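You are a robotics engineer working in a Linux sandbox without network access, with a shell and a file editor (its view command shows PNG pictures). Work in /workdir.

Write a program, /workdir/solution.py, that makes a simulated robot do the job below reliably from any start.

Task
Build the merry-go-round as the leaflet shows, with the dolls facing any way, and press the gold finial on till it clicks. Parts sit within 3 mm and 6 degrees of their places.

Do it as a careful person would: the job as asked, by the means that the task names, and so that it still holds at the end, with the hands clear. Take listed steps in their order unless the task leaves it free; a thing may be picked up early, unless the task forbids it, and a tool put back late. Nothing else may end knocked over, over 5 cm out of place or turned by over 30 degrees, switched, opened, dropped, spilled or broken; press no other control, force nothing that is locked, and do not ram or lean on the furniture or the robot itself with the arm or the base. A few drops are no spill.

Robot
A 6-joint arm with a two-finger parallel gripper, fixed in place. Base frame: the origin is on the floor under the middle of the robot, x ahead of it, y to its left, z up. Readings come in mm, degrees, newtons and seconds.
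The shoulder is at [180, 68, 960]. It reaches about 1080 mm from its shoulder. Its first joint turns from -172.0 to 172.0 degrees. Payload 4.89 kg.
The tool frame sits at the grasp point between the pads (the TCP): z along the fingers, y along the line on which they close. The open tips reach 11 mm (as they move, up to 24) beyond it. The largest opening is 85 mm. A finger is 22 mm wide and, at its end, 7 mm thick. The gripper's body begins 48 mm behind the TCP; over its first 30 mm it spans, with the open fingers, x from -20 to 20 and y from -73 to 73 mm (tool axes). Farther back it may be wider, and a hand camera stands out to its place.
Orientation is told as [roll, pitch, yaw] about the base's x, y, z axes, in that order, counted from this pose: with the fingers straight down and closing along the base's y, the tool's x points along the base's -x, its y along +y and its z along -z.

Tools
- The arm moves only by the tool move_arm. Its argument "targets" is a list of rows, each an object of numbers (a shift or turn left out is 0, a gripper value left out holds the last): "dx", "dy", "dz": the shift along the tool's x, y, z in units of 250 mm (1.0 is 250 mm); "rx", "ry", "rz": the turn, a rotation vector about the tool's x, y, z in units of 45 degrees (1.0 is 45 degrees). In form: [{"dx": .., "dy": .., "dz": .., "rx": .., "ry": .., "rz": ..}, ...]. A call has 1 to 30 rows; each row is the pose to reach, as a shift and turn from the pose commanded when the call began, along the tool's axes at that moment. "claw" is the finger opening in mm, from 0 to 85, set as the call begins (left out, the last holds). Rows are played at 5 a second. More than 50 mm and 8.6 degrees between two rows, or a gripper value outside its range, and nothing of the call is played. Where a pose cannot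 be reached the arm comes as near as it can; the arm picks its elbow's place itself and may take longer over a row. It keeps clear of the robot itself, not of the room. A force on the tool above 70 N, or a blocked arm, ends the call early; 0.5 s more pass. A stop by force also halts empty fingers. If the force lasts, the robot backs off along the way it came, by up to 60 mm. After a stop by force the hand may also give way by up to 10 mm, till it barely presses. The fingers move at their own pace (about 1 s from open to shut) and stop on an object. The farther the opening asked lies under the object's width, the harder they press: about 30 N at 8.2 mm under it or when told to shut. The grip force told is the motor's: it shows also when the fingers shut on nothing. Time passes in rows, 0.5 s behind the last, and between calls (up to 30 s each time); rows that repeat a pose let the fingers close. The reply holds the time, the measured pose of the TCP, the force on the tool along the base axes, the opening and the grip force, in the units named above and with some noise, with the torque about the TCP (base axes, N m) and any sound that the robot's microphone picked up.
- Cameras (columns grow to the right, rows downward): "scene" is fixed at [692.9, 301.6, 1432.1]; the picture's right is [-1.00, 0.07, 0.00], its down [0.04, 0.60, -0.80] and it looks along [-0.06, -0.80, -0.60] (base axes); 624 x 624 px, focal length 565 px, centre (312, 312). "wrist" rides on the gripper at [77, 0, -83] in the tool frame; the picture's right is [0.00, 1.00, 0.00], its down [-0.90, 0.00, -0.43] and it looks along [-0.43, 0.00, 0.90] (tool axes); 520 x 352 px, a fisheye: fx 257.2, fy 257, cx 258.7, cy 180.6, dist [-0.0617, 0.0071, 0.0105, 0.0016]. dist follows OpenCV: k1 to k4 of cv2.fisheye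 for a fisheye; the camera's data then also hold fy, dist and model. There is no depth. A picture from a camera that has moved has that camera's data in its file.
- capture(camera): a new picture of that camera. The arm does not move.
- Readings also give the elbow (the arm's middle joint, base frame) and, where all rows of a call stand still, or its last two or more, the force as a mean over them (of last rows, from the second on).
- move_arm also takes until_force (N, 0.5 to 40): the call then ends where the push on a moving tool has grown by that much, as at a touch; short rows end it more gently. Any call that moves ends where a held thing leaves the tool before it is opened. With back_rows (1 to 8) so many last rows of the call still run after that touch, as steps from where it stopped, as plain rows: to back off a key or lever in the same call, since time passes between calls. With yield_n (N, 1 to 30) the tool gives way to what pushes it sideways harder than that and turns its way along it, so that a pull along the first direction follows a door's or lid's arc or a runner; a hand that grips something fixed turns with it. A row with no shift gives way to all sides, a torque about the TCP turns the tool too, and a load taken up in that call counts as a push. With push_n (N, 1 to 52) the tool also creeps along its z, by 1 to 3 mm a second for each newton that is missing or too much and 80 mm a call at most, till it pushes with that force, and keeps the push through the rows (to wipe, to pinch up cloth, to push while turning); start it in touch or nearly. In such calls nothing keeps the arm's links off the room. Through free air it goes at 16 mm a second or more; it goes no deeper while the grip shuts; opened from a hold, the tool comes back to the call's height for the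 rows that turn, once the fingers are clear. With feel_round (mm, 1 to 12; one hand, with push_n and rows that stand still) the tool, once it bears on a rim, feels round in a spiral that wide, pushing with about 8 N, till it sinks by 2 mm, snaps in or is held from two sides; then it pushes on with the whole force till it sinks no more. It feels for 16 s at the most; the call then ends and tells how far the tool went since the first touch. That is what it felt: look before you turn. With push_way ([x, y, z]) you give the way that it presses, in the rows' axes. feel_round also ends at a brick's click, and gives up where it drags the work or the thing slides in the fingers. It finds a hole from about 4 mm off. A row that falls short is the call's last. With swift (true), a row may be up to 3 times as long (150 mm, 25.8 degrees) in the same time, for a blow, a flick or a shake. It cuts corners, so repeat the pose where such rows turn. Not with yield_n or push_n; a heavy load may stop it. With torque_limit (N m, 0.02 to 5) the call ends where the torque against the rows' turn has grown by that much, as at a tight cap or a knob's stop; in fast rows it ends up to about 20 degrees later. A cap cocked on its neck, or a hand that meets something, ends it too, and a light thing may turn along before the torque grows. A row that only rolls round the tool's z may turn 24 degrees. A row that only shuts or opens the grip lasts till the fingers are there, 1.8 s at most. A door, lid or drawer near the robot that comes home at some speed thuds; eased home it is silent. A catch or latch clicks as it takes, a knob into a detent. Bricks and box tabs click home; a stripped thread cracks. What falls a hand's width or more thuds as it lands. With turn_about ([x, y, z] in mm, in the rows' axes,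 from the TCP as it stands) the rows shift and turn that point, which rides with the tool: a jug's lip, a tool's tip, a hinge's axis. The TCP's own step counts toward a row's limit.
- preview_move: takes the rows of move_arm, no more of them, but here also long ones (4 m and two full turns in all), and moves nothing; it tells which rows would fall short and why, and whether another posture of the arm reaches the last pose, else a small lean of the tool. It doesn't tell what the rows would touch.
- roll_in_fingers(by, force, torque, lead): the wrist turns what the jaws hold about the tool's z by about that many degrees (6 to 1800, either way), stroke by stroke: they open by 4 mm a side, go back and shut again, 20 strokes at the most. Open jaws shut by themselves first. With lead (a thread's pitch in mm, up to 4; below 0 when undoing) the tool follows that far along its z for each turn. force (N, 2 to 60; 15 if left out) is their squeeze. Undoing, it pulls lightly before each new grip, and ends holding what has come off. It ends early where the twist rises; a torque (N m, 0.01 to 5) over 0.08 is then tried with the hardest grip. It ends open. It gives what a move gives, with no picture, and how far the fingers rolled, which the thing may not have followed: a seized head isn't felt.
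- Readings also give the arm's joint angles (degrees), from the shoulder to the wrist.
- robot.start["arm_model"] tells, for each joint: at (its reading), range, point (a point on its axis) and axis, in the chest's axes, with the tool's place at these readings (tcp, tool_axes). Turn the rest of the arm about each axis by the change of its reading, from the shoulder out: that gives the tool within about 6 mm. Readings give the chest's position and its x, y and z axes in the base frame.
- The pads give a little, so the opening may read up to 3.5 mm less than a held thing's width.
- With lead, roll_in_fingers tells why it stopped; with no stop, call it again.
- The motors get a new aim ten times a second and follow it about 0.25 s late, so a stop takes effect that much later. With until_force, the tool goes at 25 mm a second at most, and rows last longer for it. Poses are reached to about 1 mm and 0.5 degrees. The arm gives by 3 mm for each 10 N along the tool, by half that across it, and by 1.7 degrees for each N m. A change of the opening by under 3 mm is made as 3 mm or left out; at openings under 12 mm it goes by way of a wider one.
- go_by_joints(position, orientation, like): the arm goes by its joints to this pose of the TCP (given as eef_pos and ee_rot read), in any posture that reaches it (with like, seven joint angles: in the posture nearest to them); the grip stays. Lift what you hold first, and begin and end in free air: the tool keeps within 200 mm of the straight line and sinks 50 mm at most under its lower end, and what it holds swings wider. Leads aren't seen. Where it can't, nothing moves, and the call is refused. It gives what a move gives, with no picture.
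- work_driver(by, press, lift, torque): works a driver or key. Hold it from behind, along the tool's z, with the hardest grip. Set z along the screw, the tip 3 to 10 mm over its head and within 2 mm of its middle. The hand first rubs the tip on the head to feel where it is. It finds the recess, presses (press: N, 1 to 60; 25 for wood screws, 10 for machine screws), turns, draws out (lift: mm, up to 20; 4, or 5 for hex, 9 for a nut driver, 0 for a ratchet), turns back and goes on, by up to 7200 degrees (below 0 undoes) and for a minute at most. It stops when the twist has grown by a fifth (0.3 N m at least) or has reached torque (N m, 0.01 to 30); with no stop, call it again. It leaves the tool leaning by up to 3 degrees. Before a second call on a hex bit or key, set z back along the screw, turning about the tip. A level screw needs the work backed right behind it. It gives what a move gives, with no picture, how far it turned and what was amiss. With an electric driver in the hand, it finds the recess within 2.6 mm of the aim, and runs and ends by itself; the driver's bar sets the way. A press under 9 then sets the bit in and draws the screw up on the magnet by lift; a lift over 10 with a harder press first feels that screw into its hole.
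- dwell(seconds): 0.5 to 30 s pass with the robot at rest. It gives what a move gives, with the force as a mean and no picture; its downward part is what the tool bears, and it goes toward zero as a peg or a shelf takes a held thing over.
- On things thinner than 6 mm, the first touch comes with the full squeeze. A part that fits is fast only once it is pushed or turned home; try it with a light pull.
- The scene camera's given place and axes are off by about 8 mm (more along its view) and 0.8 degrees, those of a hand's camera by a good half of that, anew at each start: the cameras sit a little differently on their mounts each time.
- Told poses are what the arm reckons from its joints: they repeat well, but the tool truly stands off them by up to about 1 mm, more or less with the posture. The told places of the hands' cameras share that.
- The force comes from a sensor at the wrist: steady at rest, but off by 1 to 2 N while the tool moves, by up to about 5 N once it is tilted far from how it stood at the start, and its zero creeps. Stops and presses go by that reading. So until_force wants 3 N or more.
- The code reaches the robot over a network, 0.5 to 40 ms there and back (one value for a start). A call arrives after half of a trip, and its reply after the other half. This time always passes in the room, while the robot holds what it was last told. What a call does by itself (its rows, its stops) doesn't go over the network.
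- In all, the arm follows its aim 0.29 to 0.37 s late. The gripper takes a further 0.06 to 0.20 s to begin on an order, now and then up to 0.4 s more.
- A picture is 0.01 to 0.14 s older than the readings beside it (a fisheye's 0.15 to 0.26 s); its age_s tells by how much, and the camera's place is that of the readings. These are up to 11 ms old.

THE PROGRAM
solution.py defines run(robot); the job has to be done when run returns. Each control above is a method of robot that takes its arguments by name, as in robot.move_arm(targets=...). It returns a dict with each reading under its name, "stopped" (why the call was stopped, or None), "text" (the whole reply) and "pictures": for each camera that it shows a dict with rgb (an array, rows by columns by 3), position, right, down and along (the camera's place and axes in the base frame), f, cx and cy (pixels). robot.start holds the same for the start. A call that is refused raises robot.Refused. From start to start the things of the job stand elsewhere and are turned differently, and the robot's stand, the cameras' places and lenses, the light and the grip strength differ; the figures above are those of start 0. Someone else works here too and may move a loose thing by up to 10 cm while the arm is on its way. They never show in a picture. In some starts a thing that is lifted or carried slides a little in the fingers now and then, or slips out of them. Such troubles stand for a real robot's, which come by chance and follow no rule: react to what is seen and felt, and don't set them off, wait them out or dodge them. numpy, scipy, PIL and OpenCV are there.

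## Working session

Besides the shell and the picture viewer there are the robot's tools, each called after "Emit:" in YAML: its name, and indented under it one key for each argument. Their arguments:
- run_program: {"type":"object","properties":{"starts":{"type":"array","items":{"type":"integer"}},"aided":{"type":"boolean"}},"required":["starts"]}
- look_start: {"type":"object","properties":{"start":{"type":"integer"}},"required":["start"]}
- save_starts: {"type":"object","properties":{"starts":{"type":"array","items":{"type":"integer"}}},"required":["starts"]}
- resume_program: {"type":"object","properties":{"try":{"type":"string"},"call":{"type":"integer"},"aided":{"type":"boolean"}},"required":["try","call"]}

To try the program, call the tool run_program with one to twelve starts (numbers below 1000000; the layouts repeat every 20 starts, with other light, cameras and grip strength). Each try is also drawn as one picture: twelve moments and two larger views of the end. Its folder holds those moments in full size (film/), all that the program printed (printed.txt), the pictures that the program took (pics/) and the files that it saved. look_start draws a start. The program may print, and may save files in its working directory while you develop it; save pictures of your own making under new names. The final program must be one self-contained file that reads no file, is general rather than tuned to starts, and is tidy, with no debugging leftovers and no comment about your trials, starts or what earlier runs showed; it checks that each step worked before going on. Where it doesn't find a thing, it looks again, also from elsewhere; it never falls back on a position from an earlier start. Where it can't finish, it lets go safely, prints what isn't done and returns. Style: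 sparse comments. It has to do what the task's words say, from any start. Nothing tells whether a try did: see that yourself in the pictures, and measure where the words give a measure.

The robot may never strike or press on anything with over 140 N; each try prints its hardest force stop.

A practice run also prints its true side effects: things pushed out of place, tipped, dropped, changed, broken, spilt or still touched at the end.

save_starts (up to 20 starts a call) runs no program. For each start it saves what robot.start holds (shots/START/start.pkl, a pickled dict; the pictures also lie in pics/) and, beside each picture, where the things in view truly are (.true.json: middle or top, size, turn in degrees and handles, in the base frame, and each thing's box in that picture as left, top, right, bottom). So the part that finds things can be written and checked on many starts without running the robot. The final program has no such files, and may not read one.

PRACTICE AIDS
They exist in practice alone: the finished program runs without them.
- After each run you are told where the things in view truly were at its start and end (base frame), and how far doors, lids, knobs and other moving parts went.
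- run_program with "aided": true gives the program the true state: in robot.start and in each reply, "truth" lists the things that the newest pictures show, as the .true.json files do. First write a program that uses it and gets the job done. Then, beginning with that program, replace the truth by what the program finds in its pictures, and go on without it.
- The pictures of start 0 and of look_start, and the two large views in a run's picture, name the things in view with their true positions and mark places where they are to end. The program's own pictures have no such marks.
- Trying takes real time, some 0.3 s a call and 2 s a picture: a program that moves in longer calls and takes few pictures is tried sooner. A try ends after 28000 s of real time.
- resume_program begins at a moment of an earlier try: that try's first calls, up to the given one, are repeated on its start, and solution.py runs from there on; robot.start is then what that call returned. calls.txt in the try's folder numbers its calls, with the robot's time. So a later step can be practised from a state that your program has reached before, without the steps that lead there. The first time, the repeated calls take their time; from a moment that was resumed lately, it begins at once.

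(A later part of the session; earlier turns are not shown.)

```bash
cd /workdir; ls; wc -l src/*.py; cat build.py
```

```text
build.py
cal.pkl
core0.py
dbg.py
dev.py
dims.py
dry.py
mont.py
pics
py
rec.py
replay.py
runs
shots
solution.py
src
start0
state.pkl
t_find.py
t_plan.py
trace.txt
v
vis0.py
x1.py
x2.py
x3.py
x3b.py
   72 src/a_base.py
  123 src/b_view.py
   39 src/c_hand.py
  117 src/d_board.py
  279 src/e_parts.py
   76 src/f_room.py
  166 src/g_find.py
  166 src/h_arm.py
  152 src/i_grip.py
  218 src/j_cell.py
  117 src/k_hands.py
  326 src/l_job.py
 1851 total
import glob,sys
def source(): return ''.join(open(f).read() for f in sorted(glob.glob('/workdir/src/[a-z]_*.py')))
if __name__=='__main__':
    s=source()
    for t in sys.argv[1:]: s+='\n\n'+open(t).read()
    open('/workdir/solution.py','w').write(s.rstrip()+'\n')
```

```bash
cd /workdir; cat src/a_base.py src/b_view.py src/c_hand.py
```

```text
"""Builds the toy merry-go-round of the leaflet and presses its finial on."""
from collections import Counter
from dataclasses import dataclass, field, replace
from functools import lru_cache

import cv2
import numpy as np
from scipy import ndimage as ndi
from scipy.optimize import least_squares, minimize
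from scipy.spatial.transform import Rotation

UP = np.array([0.0, 0.0, 1.0])
DOWNWARD = np.diag([-1.0, 1.0, -1.0])


class Trouble(Exception):
    """A step did not work; it may be tried again."""


class Stuck(Exception):
    """The job cannot go on."""


def unit(v):
    return v / (np.linalg.norm(v, axis=-1, keepdims=True) + 1e-12)


def rot(vector):
    return Rotation.from_rotvec(vector, degrees=True).as_matrix()


def turn_of(matrix):
    return Rotation.from_matrix(matrix).as_rotvec(degrees=True)


def heading(angle):
    return np.array([np.cos(np.radians(angle)), np.sin(np.radians(angle)), 0.0])


def bearing(v):
    return np.degrees(np.arctan2(v[1], v[0]))


def wrap(angle, period=360.0):
    return (angle + period / 2) % period - period / 2


def apart(a, b):
    return float(np.hypot(a[0] - b[0], a[1] - b[1]))


def angle_between(a, b):
    return float(np.degrees(np.arccos(np.clip(unit(a) @ unit(b), -1, 1))))


def swing(a, b):
    """The shortest rotation that takes direction a to b."""
    axis = np.cross(a, b)
    if np.linalg.norm(axis) < 1e-9:
        axis = np.cross(a, [0.6, 0.8, 0.1])
    return rot(unit(axis) * angle_between(a, b))


def attitude(yaw, lean=0.0):
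    """Tool axes; a positive lean brings the hand camera over the fingertips."""
    return rot(UP * yaw) @ rot([0, lean, 0]) @ DOWNWARD


def ramp(x, low, high):
    return np.clip((x - low) / (high - low), 0, 1)


# ---------------------------------------------------------------- pictures

def greenness(r, g, b):
    return np.log(g) - 0.55 * np.log(r) - 0.45 * np.log(b)


def pale(r, g, b):
    return ramp(r, 1.15, 1.45) * ramp(-greenness(r, g, b), -0.14, -0.08)


COLOURS = {
    "table": lambda r, g, b: ramp(greenness(r, g, b), 0.04, 0.11) * ramp(-np.abs(np.log(r / b)), -0.6, -0.4) * ramp(g / r, 0.9, 1.0),
    "grey": lambda r, g, b: ramp(-np.abs(greenness(r, g, b)), -0.1, -0.06) * ramp(-np.abs(np.log(r / b) + 0.05), -0.5, -0.35) * ramp(g, 0.3, 0.4),
    "teal": lambda r, g, b: ramp((np.minimum(g, b) - r) / g, 0.15, 0.35) * ramp(g / b, 0.72, 0.85),
    "red": lambda r, g, b: ramp((r - np.maximum(g, b)) / r, 0.18, 0.42) * ramp((b - g) / r, -0.22, -0.12) * ramp((g - b) / r, -0.2, -0.1),
    "blue": lambda r, g, b: np.interp((b - np.maximum(r, g)) / b, (0.12, 0.28, 0.55), (0, 0.55, 1.25)),
    "green": lambda r, g, b: ramp((g - np.maximum(r, b)) / g, 0.17, 0.33),
    "yellow": lambda r, g, b: ramp((r - b) / r, 0.4, 0.62) * ramp((g - b) / r, 0.16, 0.3),
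    "warm": lambda r, g, b: ramp((r - b) / r, 0.16, 0.34) * ramp(r / g, 0.95, 1.08),
    "striped": lambda r, g, b: 0.6 * COLOURS["warm"](r, g, b) + 0.6 * ramp((r - b) / r, 0.4, 0.62) * ramp((g - b) / r, 0.05, 0.16),
    "orange": lambda r, g, b: -g / r,
    "head": lambda r, g, b: np.interp(g / r, (0.36, 0.48, 0.76, 0.88), (0, 1, 1, 0)) * ramp((g - b) / r, 0.04, 0.12) * ramp(b / r, 0.08, 0.18),
    "paper": pale,
    "white": lambda r, g, b: pale(r, g, b) * ramp(b / r, 0.7, 0.85),
    "wood": lambda r, g, b: np.maximum(pale(r, g, b) * ramp(-b / r, -0.98, -0.9), ramp((r - b) / r, 0.1, 0.24) * ramp(r / g, 0.96, 1.04)) * ramp(g / r, 0.55, 0.68),
    "canopy": lambda r, g, b: np.maximum(COLOURS["red"](r, g, b), np.maximum(pale(r, g, b), COLOURS["wood"](r, g, b))),
    "light": lambda r, g, b: 1.8 * np.log((r + g + b) / 3),
    "plain": lambda r, g, b: -4 * np.hypot(np.log(r / b) - 0.03, 2.5 * greenness(r, g, b)),
    "chalk": lambda r, g, b: ramp(r, 0.6, 0.9) * ramp(-np.abs(greenness(r, g, b)), -0.13, -0.08) * ramp(b / r, 0.6, 0.74),
    "pink": lambda r, g, b: ramp((r - g) / r, 0.15, 0.25) * ramp((b - g) / r, 0.03, 0.09),
}


class View:
    """One picture with its camera."""

    def __init__(self, picture, mount=np.zeros(6), tool=None, gap=85.0):
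        self.rgb = np.asarray(picture["rgb"])[..., :3].astype(np.float32)
        self.told_p = np.array(picture["position"], float)
        self.told_R = Rotation.from_matrix(np.array([picture[k] for k in ("right", "down", "along")]).T).as_matrix()
        self.f = np.array([picture["f"], picture.get("fy", picture["f"])])
        self.c = np.array([picture["cx"], picture["cy"]])
        self.k = picture.get("dist")
        self.tool, self.gap = tool, gap
        self.open = np.ones(self.rgb.shape[:2], np.float32)
        self.grey, self.maps = np.full(3, 110.0, np.float32), {}
        self.remount(mount)
        if self.k is not None:
            rows, columns = np.indices(self.open.shape)
            self.open[np.hypot(columns - self.c[0], rows - self.c[1]) > 0.96 * self.f[0]] = 0
        if tool is not None:
            for low, high in hand_boxes(gap, fingers_only=True):
                self.blank(box_corners(low - 1.5, high + 1.5) @ tool[1].T + tool[0])

    def remount(self, mount):
        self.p = self.told_p + self.told_R @ mount[:3]
        self.R = self.told_R @ rot(mount[3:])

    def _radial(self, t):
        s = t * t
        return 1 + s * (self.k[0] + s * (self.k[1] + s * (self.k[2] + s * self.k[3])))

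    def project(self, points):
        q = (points - self.p) @ self.R
        if self.k is None:
            return q[..., :2] / np.maximum(q[..., 2:], 1.0) * self.f + self.c
        r = np.hypot(q[..., 0], q[..., 1]) + 1e-9
        t = np.minimum(np.arctan2(r, q[..., 2]), 1.5)
        return q[..., :2] * (t * self._radial(t) / r)[..., None] * self.f + self.c

    def ray(self, uv):
        a = (np.asarray(uv, float) - self.c) / self.f
        if self.k is None:
            return unit(np.concatenate([a, np.ones_like(a[..., :1])], -1)) @ self.R.T
        r = t = np.linalg.norm(a, axis=-1, keepdims=True) + 1e-9
        for _ in range(8):
            t = r / self._radial(t)
        return np.concatenate([a / r * np.sin(t), np.cos(t)], -1) @ self.R.T

    def on_level(self, uv, z):
        d = self.ray(uv)
        return self.p + d * ((z - self.p[2]) / np.minimum(d[..., 2:], -0.02))

    @staticmethod
    def sample(image, uv, how=cv2.INTER_LINEAR):
        flat = np.asarray(uv, np.float32).reshape(-1, 2)
        rows = np.pad(flat, ((0, -len(flat) % 256 or 256), (0, 0))).reshape(-1, 256, 2)
        out = cv2.remap(image, rows, None, how).reshape((-1,) + image.shape[2:])
        return out[:len(flat)].reshape(np.shape(uv)[:-1] + image.shape[2:])

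    def shows(self, uv):
        return self.sample(self.open, uv) > 0.99

    def balance(self, board, fallback):
        """Takes the board's grey as the measure of the light's colour and strength."""
        u, v = np.meshgrid(np.linspace(-410, 410, 83), np.linspace(-150, 150, 31))
        points = board.world(np.stack([u, v, 0 * u], -1).reshape(-1, 3))
        pixels = np.round(self.project(points) / 3) * 3
        pixels = np.unique(pixels[self.shows(pixels)], axis=0)
        rgb = self.sample(self.rgb, pixels) + 1
        logs = np.log(rgb / fallback * fallback.mean())
        plain = (np.abs(logs[:, 1] - 0.55 * logs[:, 0] - 0.45 * logs[:, 2]) < 0.08) & (np.abs(logs[:, 0] - logs[:, 2]) < 0.4)
        rgb = rgb[plain & (rgb.mean(1) > 35) & (rgb.mean(1) < 175)]
        self.grey, self.maps = np.median(rgb, axis=0) if len(rgb) > 40 else fallback, {}

    def colour(self, name):
        if name not in self.maps:
            if "rgb" not in self.maps:
                tint = self.grey / self.grey.mean() / np.float32([0.95, 1.0, 1.05])
                self.maps["rgb"] = (cv2.GaussianBlur(self.rgb, (0, 0), 0.7) / tint + 4) / (self.grey.mean() + 4)
            self.maps[name] = np.float32(COLOURS[name](*np.moveaxis(self.maps["rgb"], -1, 0)))
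        return self.maps[name]

    def blank(self, edges):
        """Leaves out the part of the picture that a convex body covers."""
        steps = np.linspace(0, 1, 7)[:, None, None, None]
        points = (edges[:, None] * steps + edges[None] * (1 - steps)).reshape(-1, 3)
        points = points[(points - self.p) @ self.R[:, 2] > 5]
        if len(points) > 2:
            hull = cv2.convexHull(self.project(points).clip(-4000, 4000).astype(np.float32))
            cv2.fillConvexPoly(self.open, np.round(hull).astype(np.int32), 0)


# ---------------------------------------------------------------- the hand's shape

CAMERA_AT = np.array([77.0, 0.0, -83.0])


def tip_reach(gap):
    """How far the fingertips stand beyond the TCP at an opening."""
    return 11.0 + 0.93 * (np.sqrt(57.15 ** 2 - (gap / 2 - 4.9) ** 2) - 43.0)


def hand_boxes(gap, fingers_only=False, tip=None):
    tip, half = tip or tip_reach(gap), gap / 2
    boxes = []
    for low, high in (((-11, half, tip - 24), (11, half + 7.5, tip)),
                      ((-11, half, tip - 38), (11, half + 13, tip - 24)),
                      ((-15, half + 4, tip - 52), (15, half + 30, tip - 34)),
                      ((-19.5, half / 2 + 4, -62), (19.5, half / 2 + 52, tip - 48)),
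                      ((-19.5, 0, -100), (19.5, half / 3 + 59, -58))):
        boxes += [(low, high), ((low[0], -high[1], low[2]), (high[0], -low[1], high[2]))]
    boxes.append(((-20, -38, -85), (20, 38, -48)))
    if not fingers_only:
        boxes += [((-53, -17, -118), (-30, 17, -83)), ((64, -13, -112), (94, 13, -80)), ((35, -7, -130), (70, 7, -103))]
    return [(np.array(low, float), np.array(high, float)) for low, high in boxes]


def box_corners(low, high):
    return np.array([[x, y, z] for x in (low[0], high[0]) for y in (low[1], high[1]) for z in (low[2], high[2])])


@lru_cache(maxsize=64)
def hand_points(gap, closing_to):
    """Points on the fingers' ends and on the rest of the hand, in the tool's frame."""
    clouds = []
    for i, (low, high) in enumerate(hand_boxes(gap, tip=tip_reach(closing_to))):
        ticks = [np.linspace(a, b, 2 + int((b - a) / (4.5 if i < 4 else 9))) for a, b in zip(low, high)]
        points = np.stack(np.meshgrid(*ticks), -1).reshape(-1, 3)
        clouds.append(points[(np.isclose(points, low) | np.isclose(points, high)).any(1)])
    barrel = [37.5 * heading(a) - depth * UP for a in range(0, 360, 15) for depth in range(85, 201, 12)]
    return np.vstack(clouds[:4]), np.vstack(clouds[4:] + [barrel])
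```

```bash
cd /workdir; cat src/d_board.py src/e_parts.py
```

```text
# ---------------------------------------------------------------- the board

BOARD_HALF = np.array([430.0, 170.0])
BOARD_THICK = 8.0
GRID_STEP = np.array([49.78, 49.35])


class Board:
    """The grey project board: u runs along it, v away from the robot."""

    def __init__(self, x):
        self.x = np.array(x, float)
        self.centre, self.z, self.yaw = self.x[:3], self.x[2], self.x[3]
        self.axes = rot(UP * self.yaw)

    def world(self, local):
        return np.asarray(local, float) @ self.axes.T + self.centre

    def local(self, points):
        return (points - self.centre) @ self.axes

    def inset(self, points):
        """How far points lie inside the board's edge."""
        return (BOARD_HALF - np.abs(self.local(points)[..., :2])).min(-1)

    def floor(self, points):
        return np.where(self.inset(points) > 0, self.z, self.z - BOARD_THICK)


def outline_score(views, x, margin):
    along, across = np.linspace(-0.95, 0.95, 30), np.linspace(-0.9, 0.9, 20)
    edge = np.array([(a, s, 0, s) for s in (-1, 1) for a in along] + [(s, a, s, 0) for s in (-1, 1) for a in across])
    offsets = np.array([0.3, 0.65, 1.0, -0.3, -0.65, -1.0])[:, None, None] * margin
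    flat = edge[:, :2] * BOARD_HALF + offsets * edge[:, 2:]
    points = Board(x).world(np.concatenate([flat, 0 * flat[..., :1]], -1))
    total = 0.0
    for view in views:
        uv = view.project(points)
        green = view.sample(view.colour("table"), uv)
        total += ((green[:3] - green[3:]) * view.shows(uv).all(0)).mean()
    return total / len(views)


def fit_outline(views, x, margins):
    for margin in margins:
        start = x + np.vstack([np.zeros(4), np.diag([margin, margin, margin, margin / 8]) / 2])
        x = minimize(lambda y: -outline_score(views, y, margin), x, method="Nelder-Mead",
                     options=dict(initial_simplex=start, xatol=0.5, fatol=1e-3)).x
    return x, outline_score(views, x, margins[-1])


def board_in_scene(view):
    """A first estimate from the fixed camera, searched for round each teal patch."""
    count, _, stats, centres = cv2.connectedComponentsWithStats((view.colour("teal") > 0.5).astype(np.uint8))
    guesses = []
    for i in 1 + np.argsort(-stats[1:count, cv2.CC_STAT_AREA])[:3]:
        for z in np.arange(620.0, 900.0, 30.0):
            spot = view.on_level(centres[i], z + 15)
            for yaw in bearing(spot) - 90 + np.arange(-72.0, 73.0, 6.0):
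                for back in (0.0, 45.0):
                    x = np.r_[(spot - heading(yaw + 90) * back)[:2], z, yaw]
                    guesses.append((outline_score([view], x, 60), tuple(x)))
    fits = [fit_outline([view], np.array(x), (50, 25)) for _, x in sorted(guesses)[-6:]]
    x, score = max(fits, key=lambda fit: fit[1], default=(None, 0.0))
    return Board(x) if score > 0.35 else None


def grid_ridges(view, board, reach):
    """Points of the board's printed lines, with where the picture shows them."""
    between = np.array([0.28, 0.5, 0.72])
    cells = [(i, j + b, 0, 1) for i in range(-8, 9) for j in range(-3, 3) for b in between]
    cells += [(i + b, j, 1, 0) for i in range(-8, 8) for j in range(-3, 4) for b in between]
    cells = np.array(cells)
    local = np.c_[cells[:, :2] * GRID_STEP, np.zeros(len(cells))]
    tangent = np.c_[cells[:, 2:], np.zeros(len(cells))]
    normal = tangent[:, [1, 0, 2]]
    distance = np.linalg.norm(board.world(local) - view.p, axis=1)
    local, tangent, normal = (a[distance < 440] for a in (local, tangent, normal))
    steps = np.arange(-reach - 6, reach + 6.1, 0.5)
    strip = local[:, None, None] + normal[:, None, None] * steps[:, None] + tangent[:, None, None] * np.arange(-4.0, 5, 2)[:, None, None]
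    uv = view.project(board.world(strip))
    light = np.log(view.sample(view.rgb, uv, cv2.INTER_CUBIC).mean((1, 3)).clip(5))
    usable = view.shows(uv).all(1) & (view.sample(view.colour("grey"), uv).mean(1) > 0.5)
    usable = ndi.minimum_filter1d(usable, 21, axis=1, mode="constant")
    ridge = -ndi.gaussian_filter1d(light, 2.5, axis=1, order=2) * usable
    ridge *= np.abs(np.roll(light, 9, 1) - np.roll(light, -9, 1)) < 0.08
    rows, i = np.arange(len(local)), ridge[:, 1:-1].argmax(1) + 1
    a, b, c = ridge[rows, i - 1], ridge[rows, i], ridge[rows, i + 1]
    found = local + normal * (steps[i] + 0.25 * (a - c) / np.minimum(a - 2 * b + c, -1e-9))[:, None]
    at = view.project(board.world(found))
    across = unit(view.project(board.world(found + tangent)) - at)[:, ::-1] * [1, -1]
    keep = (b > 0.0012) & (a > 0) & (c > 0)
    return local[keep], at[keep], across[keep]


def calibrate(views, board, height=None):
    """Finds the hand camera's true mounting and the board's place from its grid."""
    x = np.r_[np.zeros(6), fit_outline(views, board.x, (40, 20))[0]]

    def level(y):
        return y if height is None else np.r_[y[:8], height, y[9]]

    for reach, scale in ((20, 4.0), (14, 2.0), (6, 0.7), (3, 0.3), (3, 0.3)):
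        seen = [grid_ridges(view, Board(x[6:]), reach) for view in views]

        def misfit(y):
            frame, out = Board(level(y)[6:]), [y[:6] / [30, 30, 30, 3, 3, 3]]
            for view, (local, at, across) in zip(views, seen):
                view.remount(y[:6])
                out.append(((view.project(frame.world(local)) - at) * across).sum(1))
            return np.concatenate(out)

        x = level(least_squares(misfit, x, loss="cauchy", f_scale=scale).x)
        errors = np.abs(misfit(x)[6:])
    return x[:6], Board(x[6:]), int((errors < 0.5).sum()), float(np.median(errors))


# ---------------------------------------------------------------- the parts

def ball(radius, height):
    return [(radius * np.sin(a), height - radius * np.cos(a)) for a in np.linspace(0.15, np.pi - 0.15, 11)]


@dataclass
class Shape:
    """A turned part: convex pieces as (colour, [(radius, height)]), rims as (x, y, height, radius, bright side, facing).

    A pattern that repeats every period degrees has marks: (colour, sign, radius, height, angle, width in degrees).
    """
    pieces: list
    rims: list = field(default_factory=list)
    period: float = 0.0
    marks: tuple = ()
    reversible: bool = False

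    def __post_init__(self):
        self.radius = max(r for _, outline in self.pieces for r, _ in outline)
        self.height = max(h for _, outline in self.pieces for _, h in outline)
        turn = np.linspace(0, 2 * np.pi, 96 if self.radius > 30 else 40, endpoint=False)
        self.colour = self.pieces[0][0]
        self.skins = [np.array([(r * np.cos(a), r * np.sin(a), h) for r, h in outline for a in turn]) for _, outline in self.pieces]


def tube(colour, radius, height, bore, *pattern):
    rims = [(0, 0, height, bore, -1, 1), (0, 0, 0, bore, -1, -1)]
    if colour == "white":
        rims += [(0, 0, height, radius, 1, 1), (0, 0, 0, radius, 1, -1)]
    return Shape([(colour, [(radius, 0), (radius, height)])], rims, *pattern, reversible=True)


def tub(colour):
    return Shape([(colour, [(20, 0), (20, 22)])], [(0, 0, 22, 12, -1, 1)])


def doll(colour):
    return Shape([(colour, [(11, 0), (11, 25), (7, 37)]), ("head", ball(9.8, 46.2))])


DECK_TOP, SEAT_CIRCLE, POLE_CIRCLE = 16.0, 56.0, 76.0
AXLE_TOP, PLINTH_TOP = 178.0, 18.0

SHAPES = {
    "plinth": Shape([("teal", [(70, 0), (70, 11.5), (60, 16), (30, PLINTH_TOP)]),
                     ("warm", [(5, PLINTH_TOP), (5, AXLE_TOP - 11), (4, AXLE_TOP)])]),
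    "ring": tube("white", 20, 8, 5.5),
    "deck": Shape([("wood", [(89, 0), (89, DECK_TOP)]), (None, [(15, DECK_TOP), (15, 32)])],
                  [(0, 0, DECK_TOP, 89, 1, 1), (0, 0, 32, 5.5, -1, 1)]
                  + [(*(SEAT_CIRCLE * heading(90 * i))[:2], DECK_TOP, 20.6, -1, 1) for i in range(4)]
                  + [(*(POLE_CIRCLE * heading(45 + 90 * i))[:2], DECK_TOP, 5.5, -1, 1) for i in range(4)],
                  90, ("light", -1, POLE_CIRCLE, DECK_TOP, 45, 8)),
    "column": tube("striped", 15, 56, 5.5, 60, ("orange", 1, 10.5, 56, 15, 30)),
    "red tub": tub("red"),
    "blue tub": tub("blue"),
    "yellow doll": doll("yellow"),
    "green doll": doll("green"),
    "pole": Shape([("white", [(5, 0), (5, 84)])], reversible=True),
    "canopy": Shape([("canopy", [(94, 0), (94, 11.5), (17, 36.5)]), (None, [(16, 36), (16, 50)])], [(0, 0, 50, 5.5, -1, 1)],
                    60, ("red", 1, 65, 21, 15, 30)),
    "collar": tube("blue", 13.7, 10, 5.5),
    "finial": Shape([("yellow", [(10, 0), (12.2, 4), (13.3, 10), (13.3, 13), (12, 20), (7.4, 26)]), ("yellow", [(7.4, 26), (1, 35.5)])], [(0, 0, 0, 4.5, -1, -1)]),
}


@dataclass(eq=False)
class Part:
    """A part's pose: p is the middle of its foot, R's third column its axis."""
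    kind: str
    p: np.ndarray
    R: np.ndarray
    score: float = 0.0
    stance: str = "upright"
    sunk: float = 0.0

    @property
    def shape(self):
        return SHAPES[self.kind]

    @property
    def axis(self):
        return self.R[:, 2]

    @property
    def middle(self):
        return self.at(self.shape.height / 2)

    def at(self, height):
        return self.p + self.axis * height

    def world(self, local):
        return local @ self.R.T + self.p

    def carried(self, p, R):
        return replace(self, p=R @ self.p + p, R=R @ self.R)

    def within(self, p, R):
        return replace(self, p=R.T @ (self.p - p), R=R.T @ self.R)


def outlines(part, eye):
    """Each piece's outline as seen from a point: (corners in a flat view, corners on the part)."""
    toward = unit(part.middle - eye)
    if part.shape.radius > 30 and np.linalg.norm(part.middle - eye) < 220:
        toward = unit(toward + unit(-part.axis * np.sign((eye - part.p) @ part.axis)))
    frame = swing(UP, toward)

    def flat(points):
        q = (points - eye) @ frame
        return (q[:, :2] / np.maximum(q[:, 2:], 0.05 * np.linalg.norm(q, axis=1, keepdims=True)) * 1000).astype(np.float32)

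    hulls = []
    for skin in part.shape.skins:
        seen = flat(part.world(skin))
        order = cv2.convexHull(seen, returnPoints=False)[:, 0]
        hulls.append((seen[order], skin[order]))
    return flat, hulls


def inside(hull, points, margin=0.0):
    edge = unit(np.roll(hull, -1, 0) - hull)
    offset = points[:, None] - hull
    return (edge[:, 0] * offset[..., 1] - edge[:, 1] * offset[..., 0]).min(1) > -margin


def contour_points(view, part, spacing):
    """The part's visible edges: (colour or None for a rim, points on the part, pixels, outward normals)."""
    flat, hulls = outlines(part, view.p)
    eye = (view.p - part.p) @ part.R
    scale = view.f[0] / np.linalg.norm(part.middle - view.p)
    order = np.argsort([abs(np.clip(eye[2], s[:, 2].min(), s[:, 2].max()) - eye[2]) for s in part.shape.skins])
    found = []

    def add(colour, points, tangents, sign, keep):
        keep &= points[:, 2] >= part.sunk - 0.01
        uv = view.project(part.world(points))
        t = unit(view.project(part.world(points + 0.2 * tangents)) - uv)
        found.append((colour, points[keep], uv[keep], (sign * t[:, ::-1] * [1, -1])[keep]))

    for x, y, h, r, bright, facing in part.shape.rims:
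        if facing * unit(eye - [x, y, h])[2] > 0.4:
            a = np.linspace(0, 2 * np.pi, int(np.clip(2 * np.pi * r * scale / spacing, 12, 80)), endpoint=False)
            points = np.stack([x + r * np.cos(a), y + r * np.sin(a), h + 0 * a], 1)
            keep = np.ones(len(a), bool)
            for (hull, _), skin in zip(hulls, part.shape.skins):
                if facing > 0 and skin[:, 2].min() >= h - 0.1:
                    keep &= ~inside(hull, flat(part.world(points)), 15)
            add(None, points, np.stack([-np.sin(a), np.cos(a), 0 * a], 1), -facing * bright, keep)
    for i, ((colour, _), (hull, corners)) in enumerate(zip(part.shape.pieces, hulls)):
        if colour:
            run = np.r_[0, np.cumsum(np.linalg.norm(np.roll(hull, -1, 0) - hull, axis=1))]
            marks = np.linspace(0, run[-1], int(np.clip(run[-1] * view.f[0] / 1000 / spacing, 16, 90)), endpoint=False)
            k = np.searchsorted(run, marks, side="right") - 1
            step = (np.roll(corners, -1, 0) - corners)[k]
            points = corners[k] + step * ((marks - run[k]) / np.diff(run)[k])[:, None]
            keep = np.ones(len(k), bool)
            for j, (other, _) in enumerate(hulls):
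                behind = list(order).index(j) > list(order).index(i)
                if j != i and not (behind and part.shape.pieces[j][0] not in (None, colour)):
                    keep &= ~inside(other, flat(part.world(points)), 500 / view.f[0])
            add(colour, points, unit(step), 1, keep)
    return [entry for entry in found if len(entry[1])]


def edge_contrast(view, colour, strip):
    """How much more like the part it looks just inside each point of the strips than just outside."""
    def inner_outer(name):
        profile = ndi.uniform_filter1d(view.sample(view.colour(name), strip).mean(1), 3, axis=1)
        return np.roll(profile, 4, 1), np.roll(profile, -4, 1)

    def step(name):
        return np.subtract(*inner_outer(name)).clip(0, 1)

    if colour == "white":
        return np.maximum(step("light"), step("plain")) * inner_outer("chalk")[0]
    return step(colour or "light")


def measure_edges(view, part, reach, others):
    """Looks across each expected edge for the true one."""
    steps = np.arange(-reach - 4, reach + 4.1, 0.5)
    out = []
    for colour, points, uv, normal in contour_points(view, part, 3.0):
        keep = view.shows(uv + 3 * normal) & view.shows(uv - 3 * normal)
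        for other in others:
            flat, hulls = outlines(other, view.p)
            for (hull, corners) in hulls:
                where = part.world(points)
                nearer = np.linalg.norm(other.world(corners.mean(0)) - view.p) < np.linalg.norm(where - view.p, axis=1)
                if other.shape.radius > 30:
                    nearer = where[:, 2] < other.world(corners)[:, 2].max() - 3
                keep &= ~(nearer & inside(hull, flat(where), 2500 / view.f[0]))
        if not keep.any():
            continue
        points, uv, normal = points[keep], uv[keep], normal[keep]
        strip = uv[:, None, None] + normal[:, None, None] * steps[:, None] + (normal[:, ::-1] * [1, -1])[:, None, None] * np.array([-0.8, 0, 0.8])[:, None, None]
        rgb = view.sample(view.rgb, strip, cv2.INTER_CUBIC).mean(1) / view.grey.mean()
        slope = ndi.gaussian_filter1d(rgb, 1.6, axis=1, order=1)
        strength = np.linalg.norm(slope, axis=-1) if colour else -slope.sum(-1) / 1.7
        contrast = edge_contrast(view, colour, strip)
        peak = (strength >= np.roll(strength, 1, 1)) & (strength > np.roll(strength, -1, 1)) & (np.abs(steps) <= reach)
        merit = np.sqrt(strength.clip(0)) * contrast * peak * (1 - 0.4 * (steps / reach) ** 2)
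        rows, i = np.arange(len(uv)), merit[:, 1:-1].argmax(1) + 1
        a, b, c = strength[rows, i - 1], strength[rows, i], strength[rows, i + 1]
        offset = steps[i] + 0.25 * (a - c) / np.minimum(a - 2 * b + c, -1e-9)
        good = (merit[rows, i] > 0) & (contrast[rows, i] > 0.25) & (b > 0.012)
        out.append((points, normal, np.where(good, offset, 0), good * ramp(contrast[rows, i], 0.0, 0.6), np.full(len(uv), bool(colour))))
    return [np.concatenate(column) for column in zip(*out)] if out else None


def refine(part, views, prior, reaches=(8, 6, 4, 3, 2, 2), others=()):
    """Fits a part's pose to its edges. prior(part) gives the likely pose, a frame and the spreads in that frame."""
    others = [other for other in others if other.kind != part.kind or apart(other.p, part.p) > 8]
    swell = 0.0
    for reach in reaches:
        likely, frame, spread = prior(part)
        pivot = part.middle
        tilt = turn_of(part.R @ likely.R.T) if part.shape.period else turn_of(swing(likely.axis, part.axis))
        stiff = np.zeros((7, 7))
        stiff[:3, :3] = stiff[3:6, 3:6] = frame.T
        stiff[6, 6] = 1
        stiff /= np.r_[spread, 0.4][:, None]
        strain = stiff @ np.r_[pivot - likely.middle, tilt, swell]
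        rows, wanted, trust, hits, expected = [], [], [], 0.0, 0.0
        for view in views:
            near = [o for o in others if angle_between(o.middle - view.p, pivot - view.p) < np.degrees(
                (o.shape.height + 2 * o.shape.radius) / 1.5 / np.linalg.norm(o.middle - view.p)
                + (part.shape.height + 2 * part.shape.radius) / 2 / np.linalg.norm(pivot - view.p))]
            edges = measure_edges(view, part, reach, near)
            if edges is None:
                continue
            points, normal, offset, good, outer = edges
            where = part.world(points)
            uv = view.project(where)
            grad = np.stack([((view.project(where + 0.1 * e) - uv) * normal).sum(1) / 0.1 for e in np.eye(3)], 1)
            rows.append(np.c_[grad, np.radians(np.cross(where - pivot, grad)), outer])
            wanted.append(offset - swell * outer)
            trust.append(good * min(1.0, 20 / (good.sum() + 1e-9)) / 0.4 ** 2)
            hits += ((good > 0) * np.exp(-0.5 * (wanted[-1] / 1.0) ** 2)).sum()
            expected += len(offset)
        if not rows:
            return replace(part, score=0.0)
        J, wanted, trust = np.vstack(rows), np.concatenate(wanted), np.concatenate(trust)
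        step = np.zeros(7)
        for width in (reach, reach / 2, reach / 4, reach / 4):
            w = trust / (1 + ((J @ step - wanted) / max(width, 0.6)) ** 2) ** 1.5
            step = np.linalg.solve((J.T * w) @ J + stiff.T @ stiff + 1e-3 * np.eye(7), (J.T * w) @ wanted - stiff.T @ strain)
        if not any(x or y for x, y, *_ in part.shape.rims):
            step[3:6] -= part.axis * (part.axis @ step[3:6])
        turn, swell = rot(step[3:6]), swell + step[6]
        part = replace(part, p=pivot + step[:3] + turn @ (part.p - pivot), R=turn @ part.R, score=hits / (expected + 8))
    return part


def around(likely, shift=(8, 8, 1), turn=(1, 1, 10), frame=np.eye(3)):
    return lambda part: (likely, frame, np.r_[shift, turn])


def read_turn(part, views):
    """Turns a patterned part about its axis to where its marks are."""
    colour, sign, radius, height, angle, width = part.shape.marks
    angles = np.arange(0, 360, 0.5)
    points = part.world(np.array([radius * heading(a) + height * UP for a in angles]))
    profile, weight = votes(views, colour, points)
    fold = (-1, int(2 * part.shape.period))
    profile = (profile * weight).reshape(fold).sum(0) / (weight.reshape(fold).sum(0) + 1e-9)
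    profile = ndi.gaussian_filter1d(sign * profile, 0.8 * width, mode="wrap")
    return replace(part, R=part.R @ rot(UP * wrap(angles[profile.argmax()] - angle, part.shape.period)))


def votes(views, colour, points):
    """The mean of a colour over the views that show the points, and how well they are shown."""
    total, weights = 0.0, 0.0
    for view in views:
        uv = view.project(points)
        weight = view.shows(uv) / (1 + (np.linalg.norm(points - view.p, axis=-1) / 400) ** 4)
        total, weights = total + weight * view.sample(view.colour(colour), uv), weights + weight
    return total / (weights + 1e-6), weights
```

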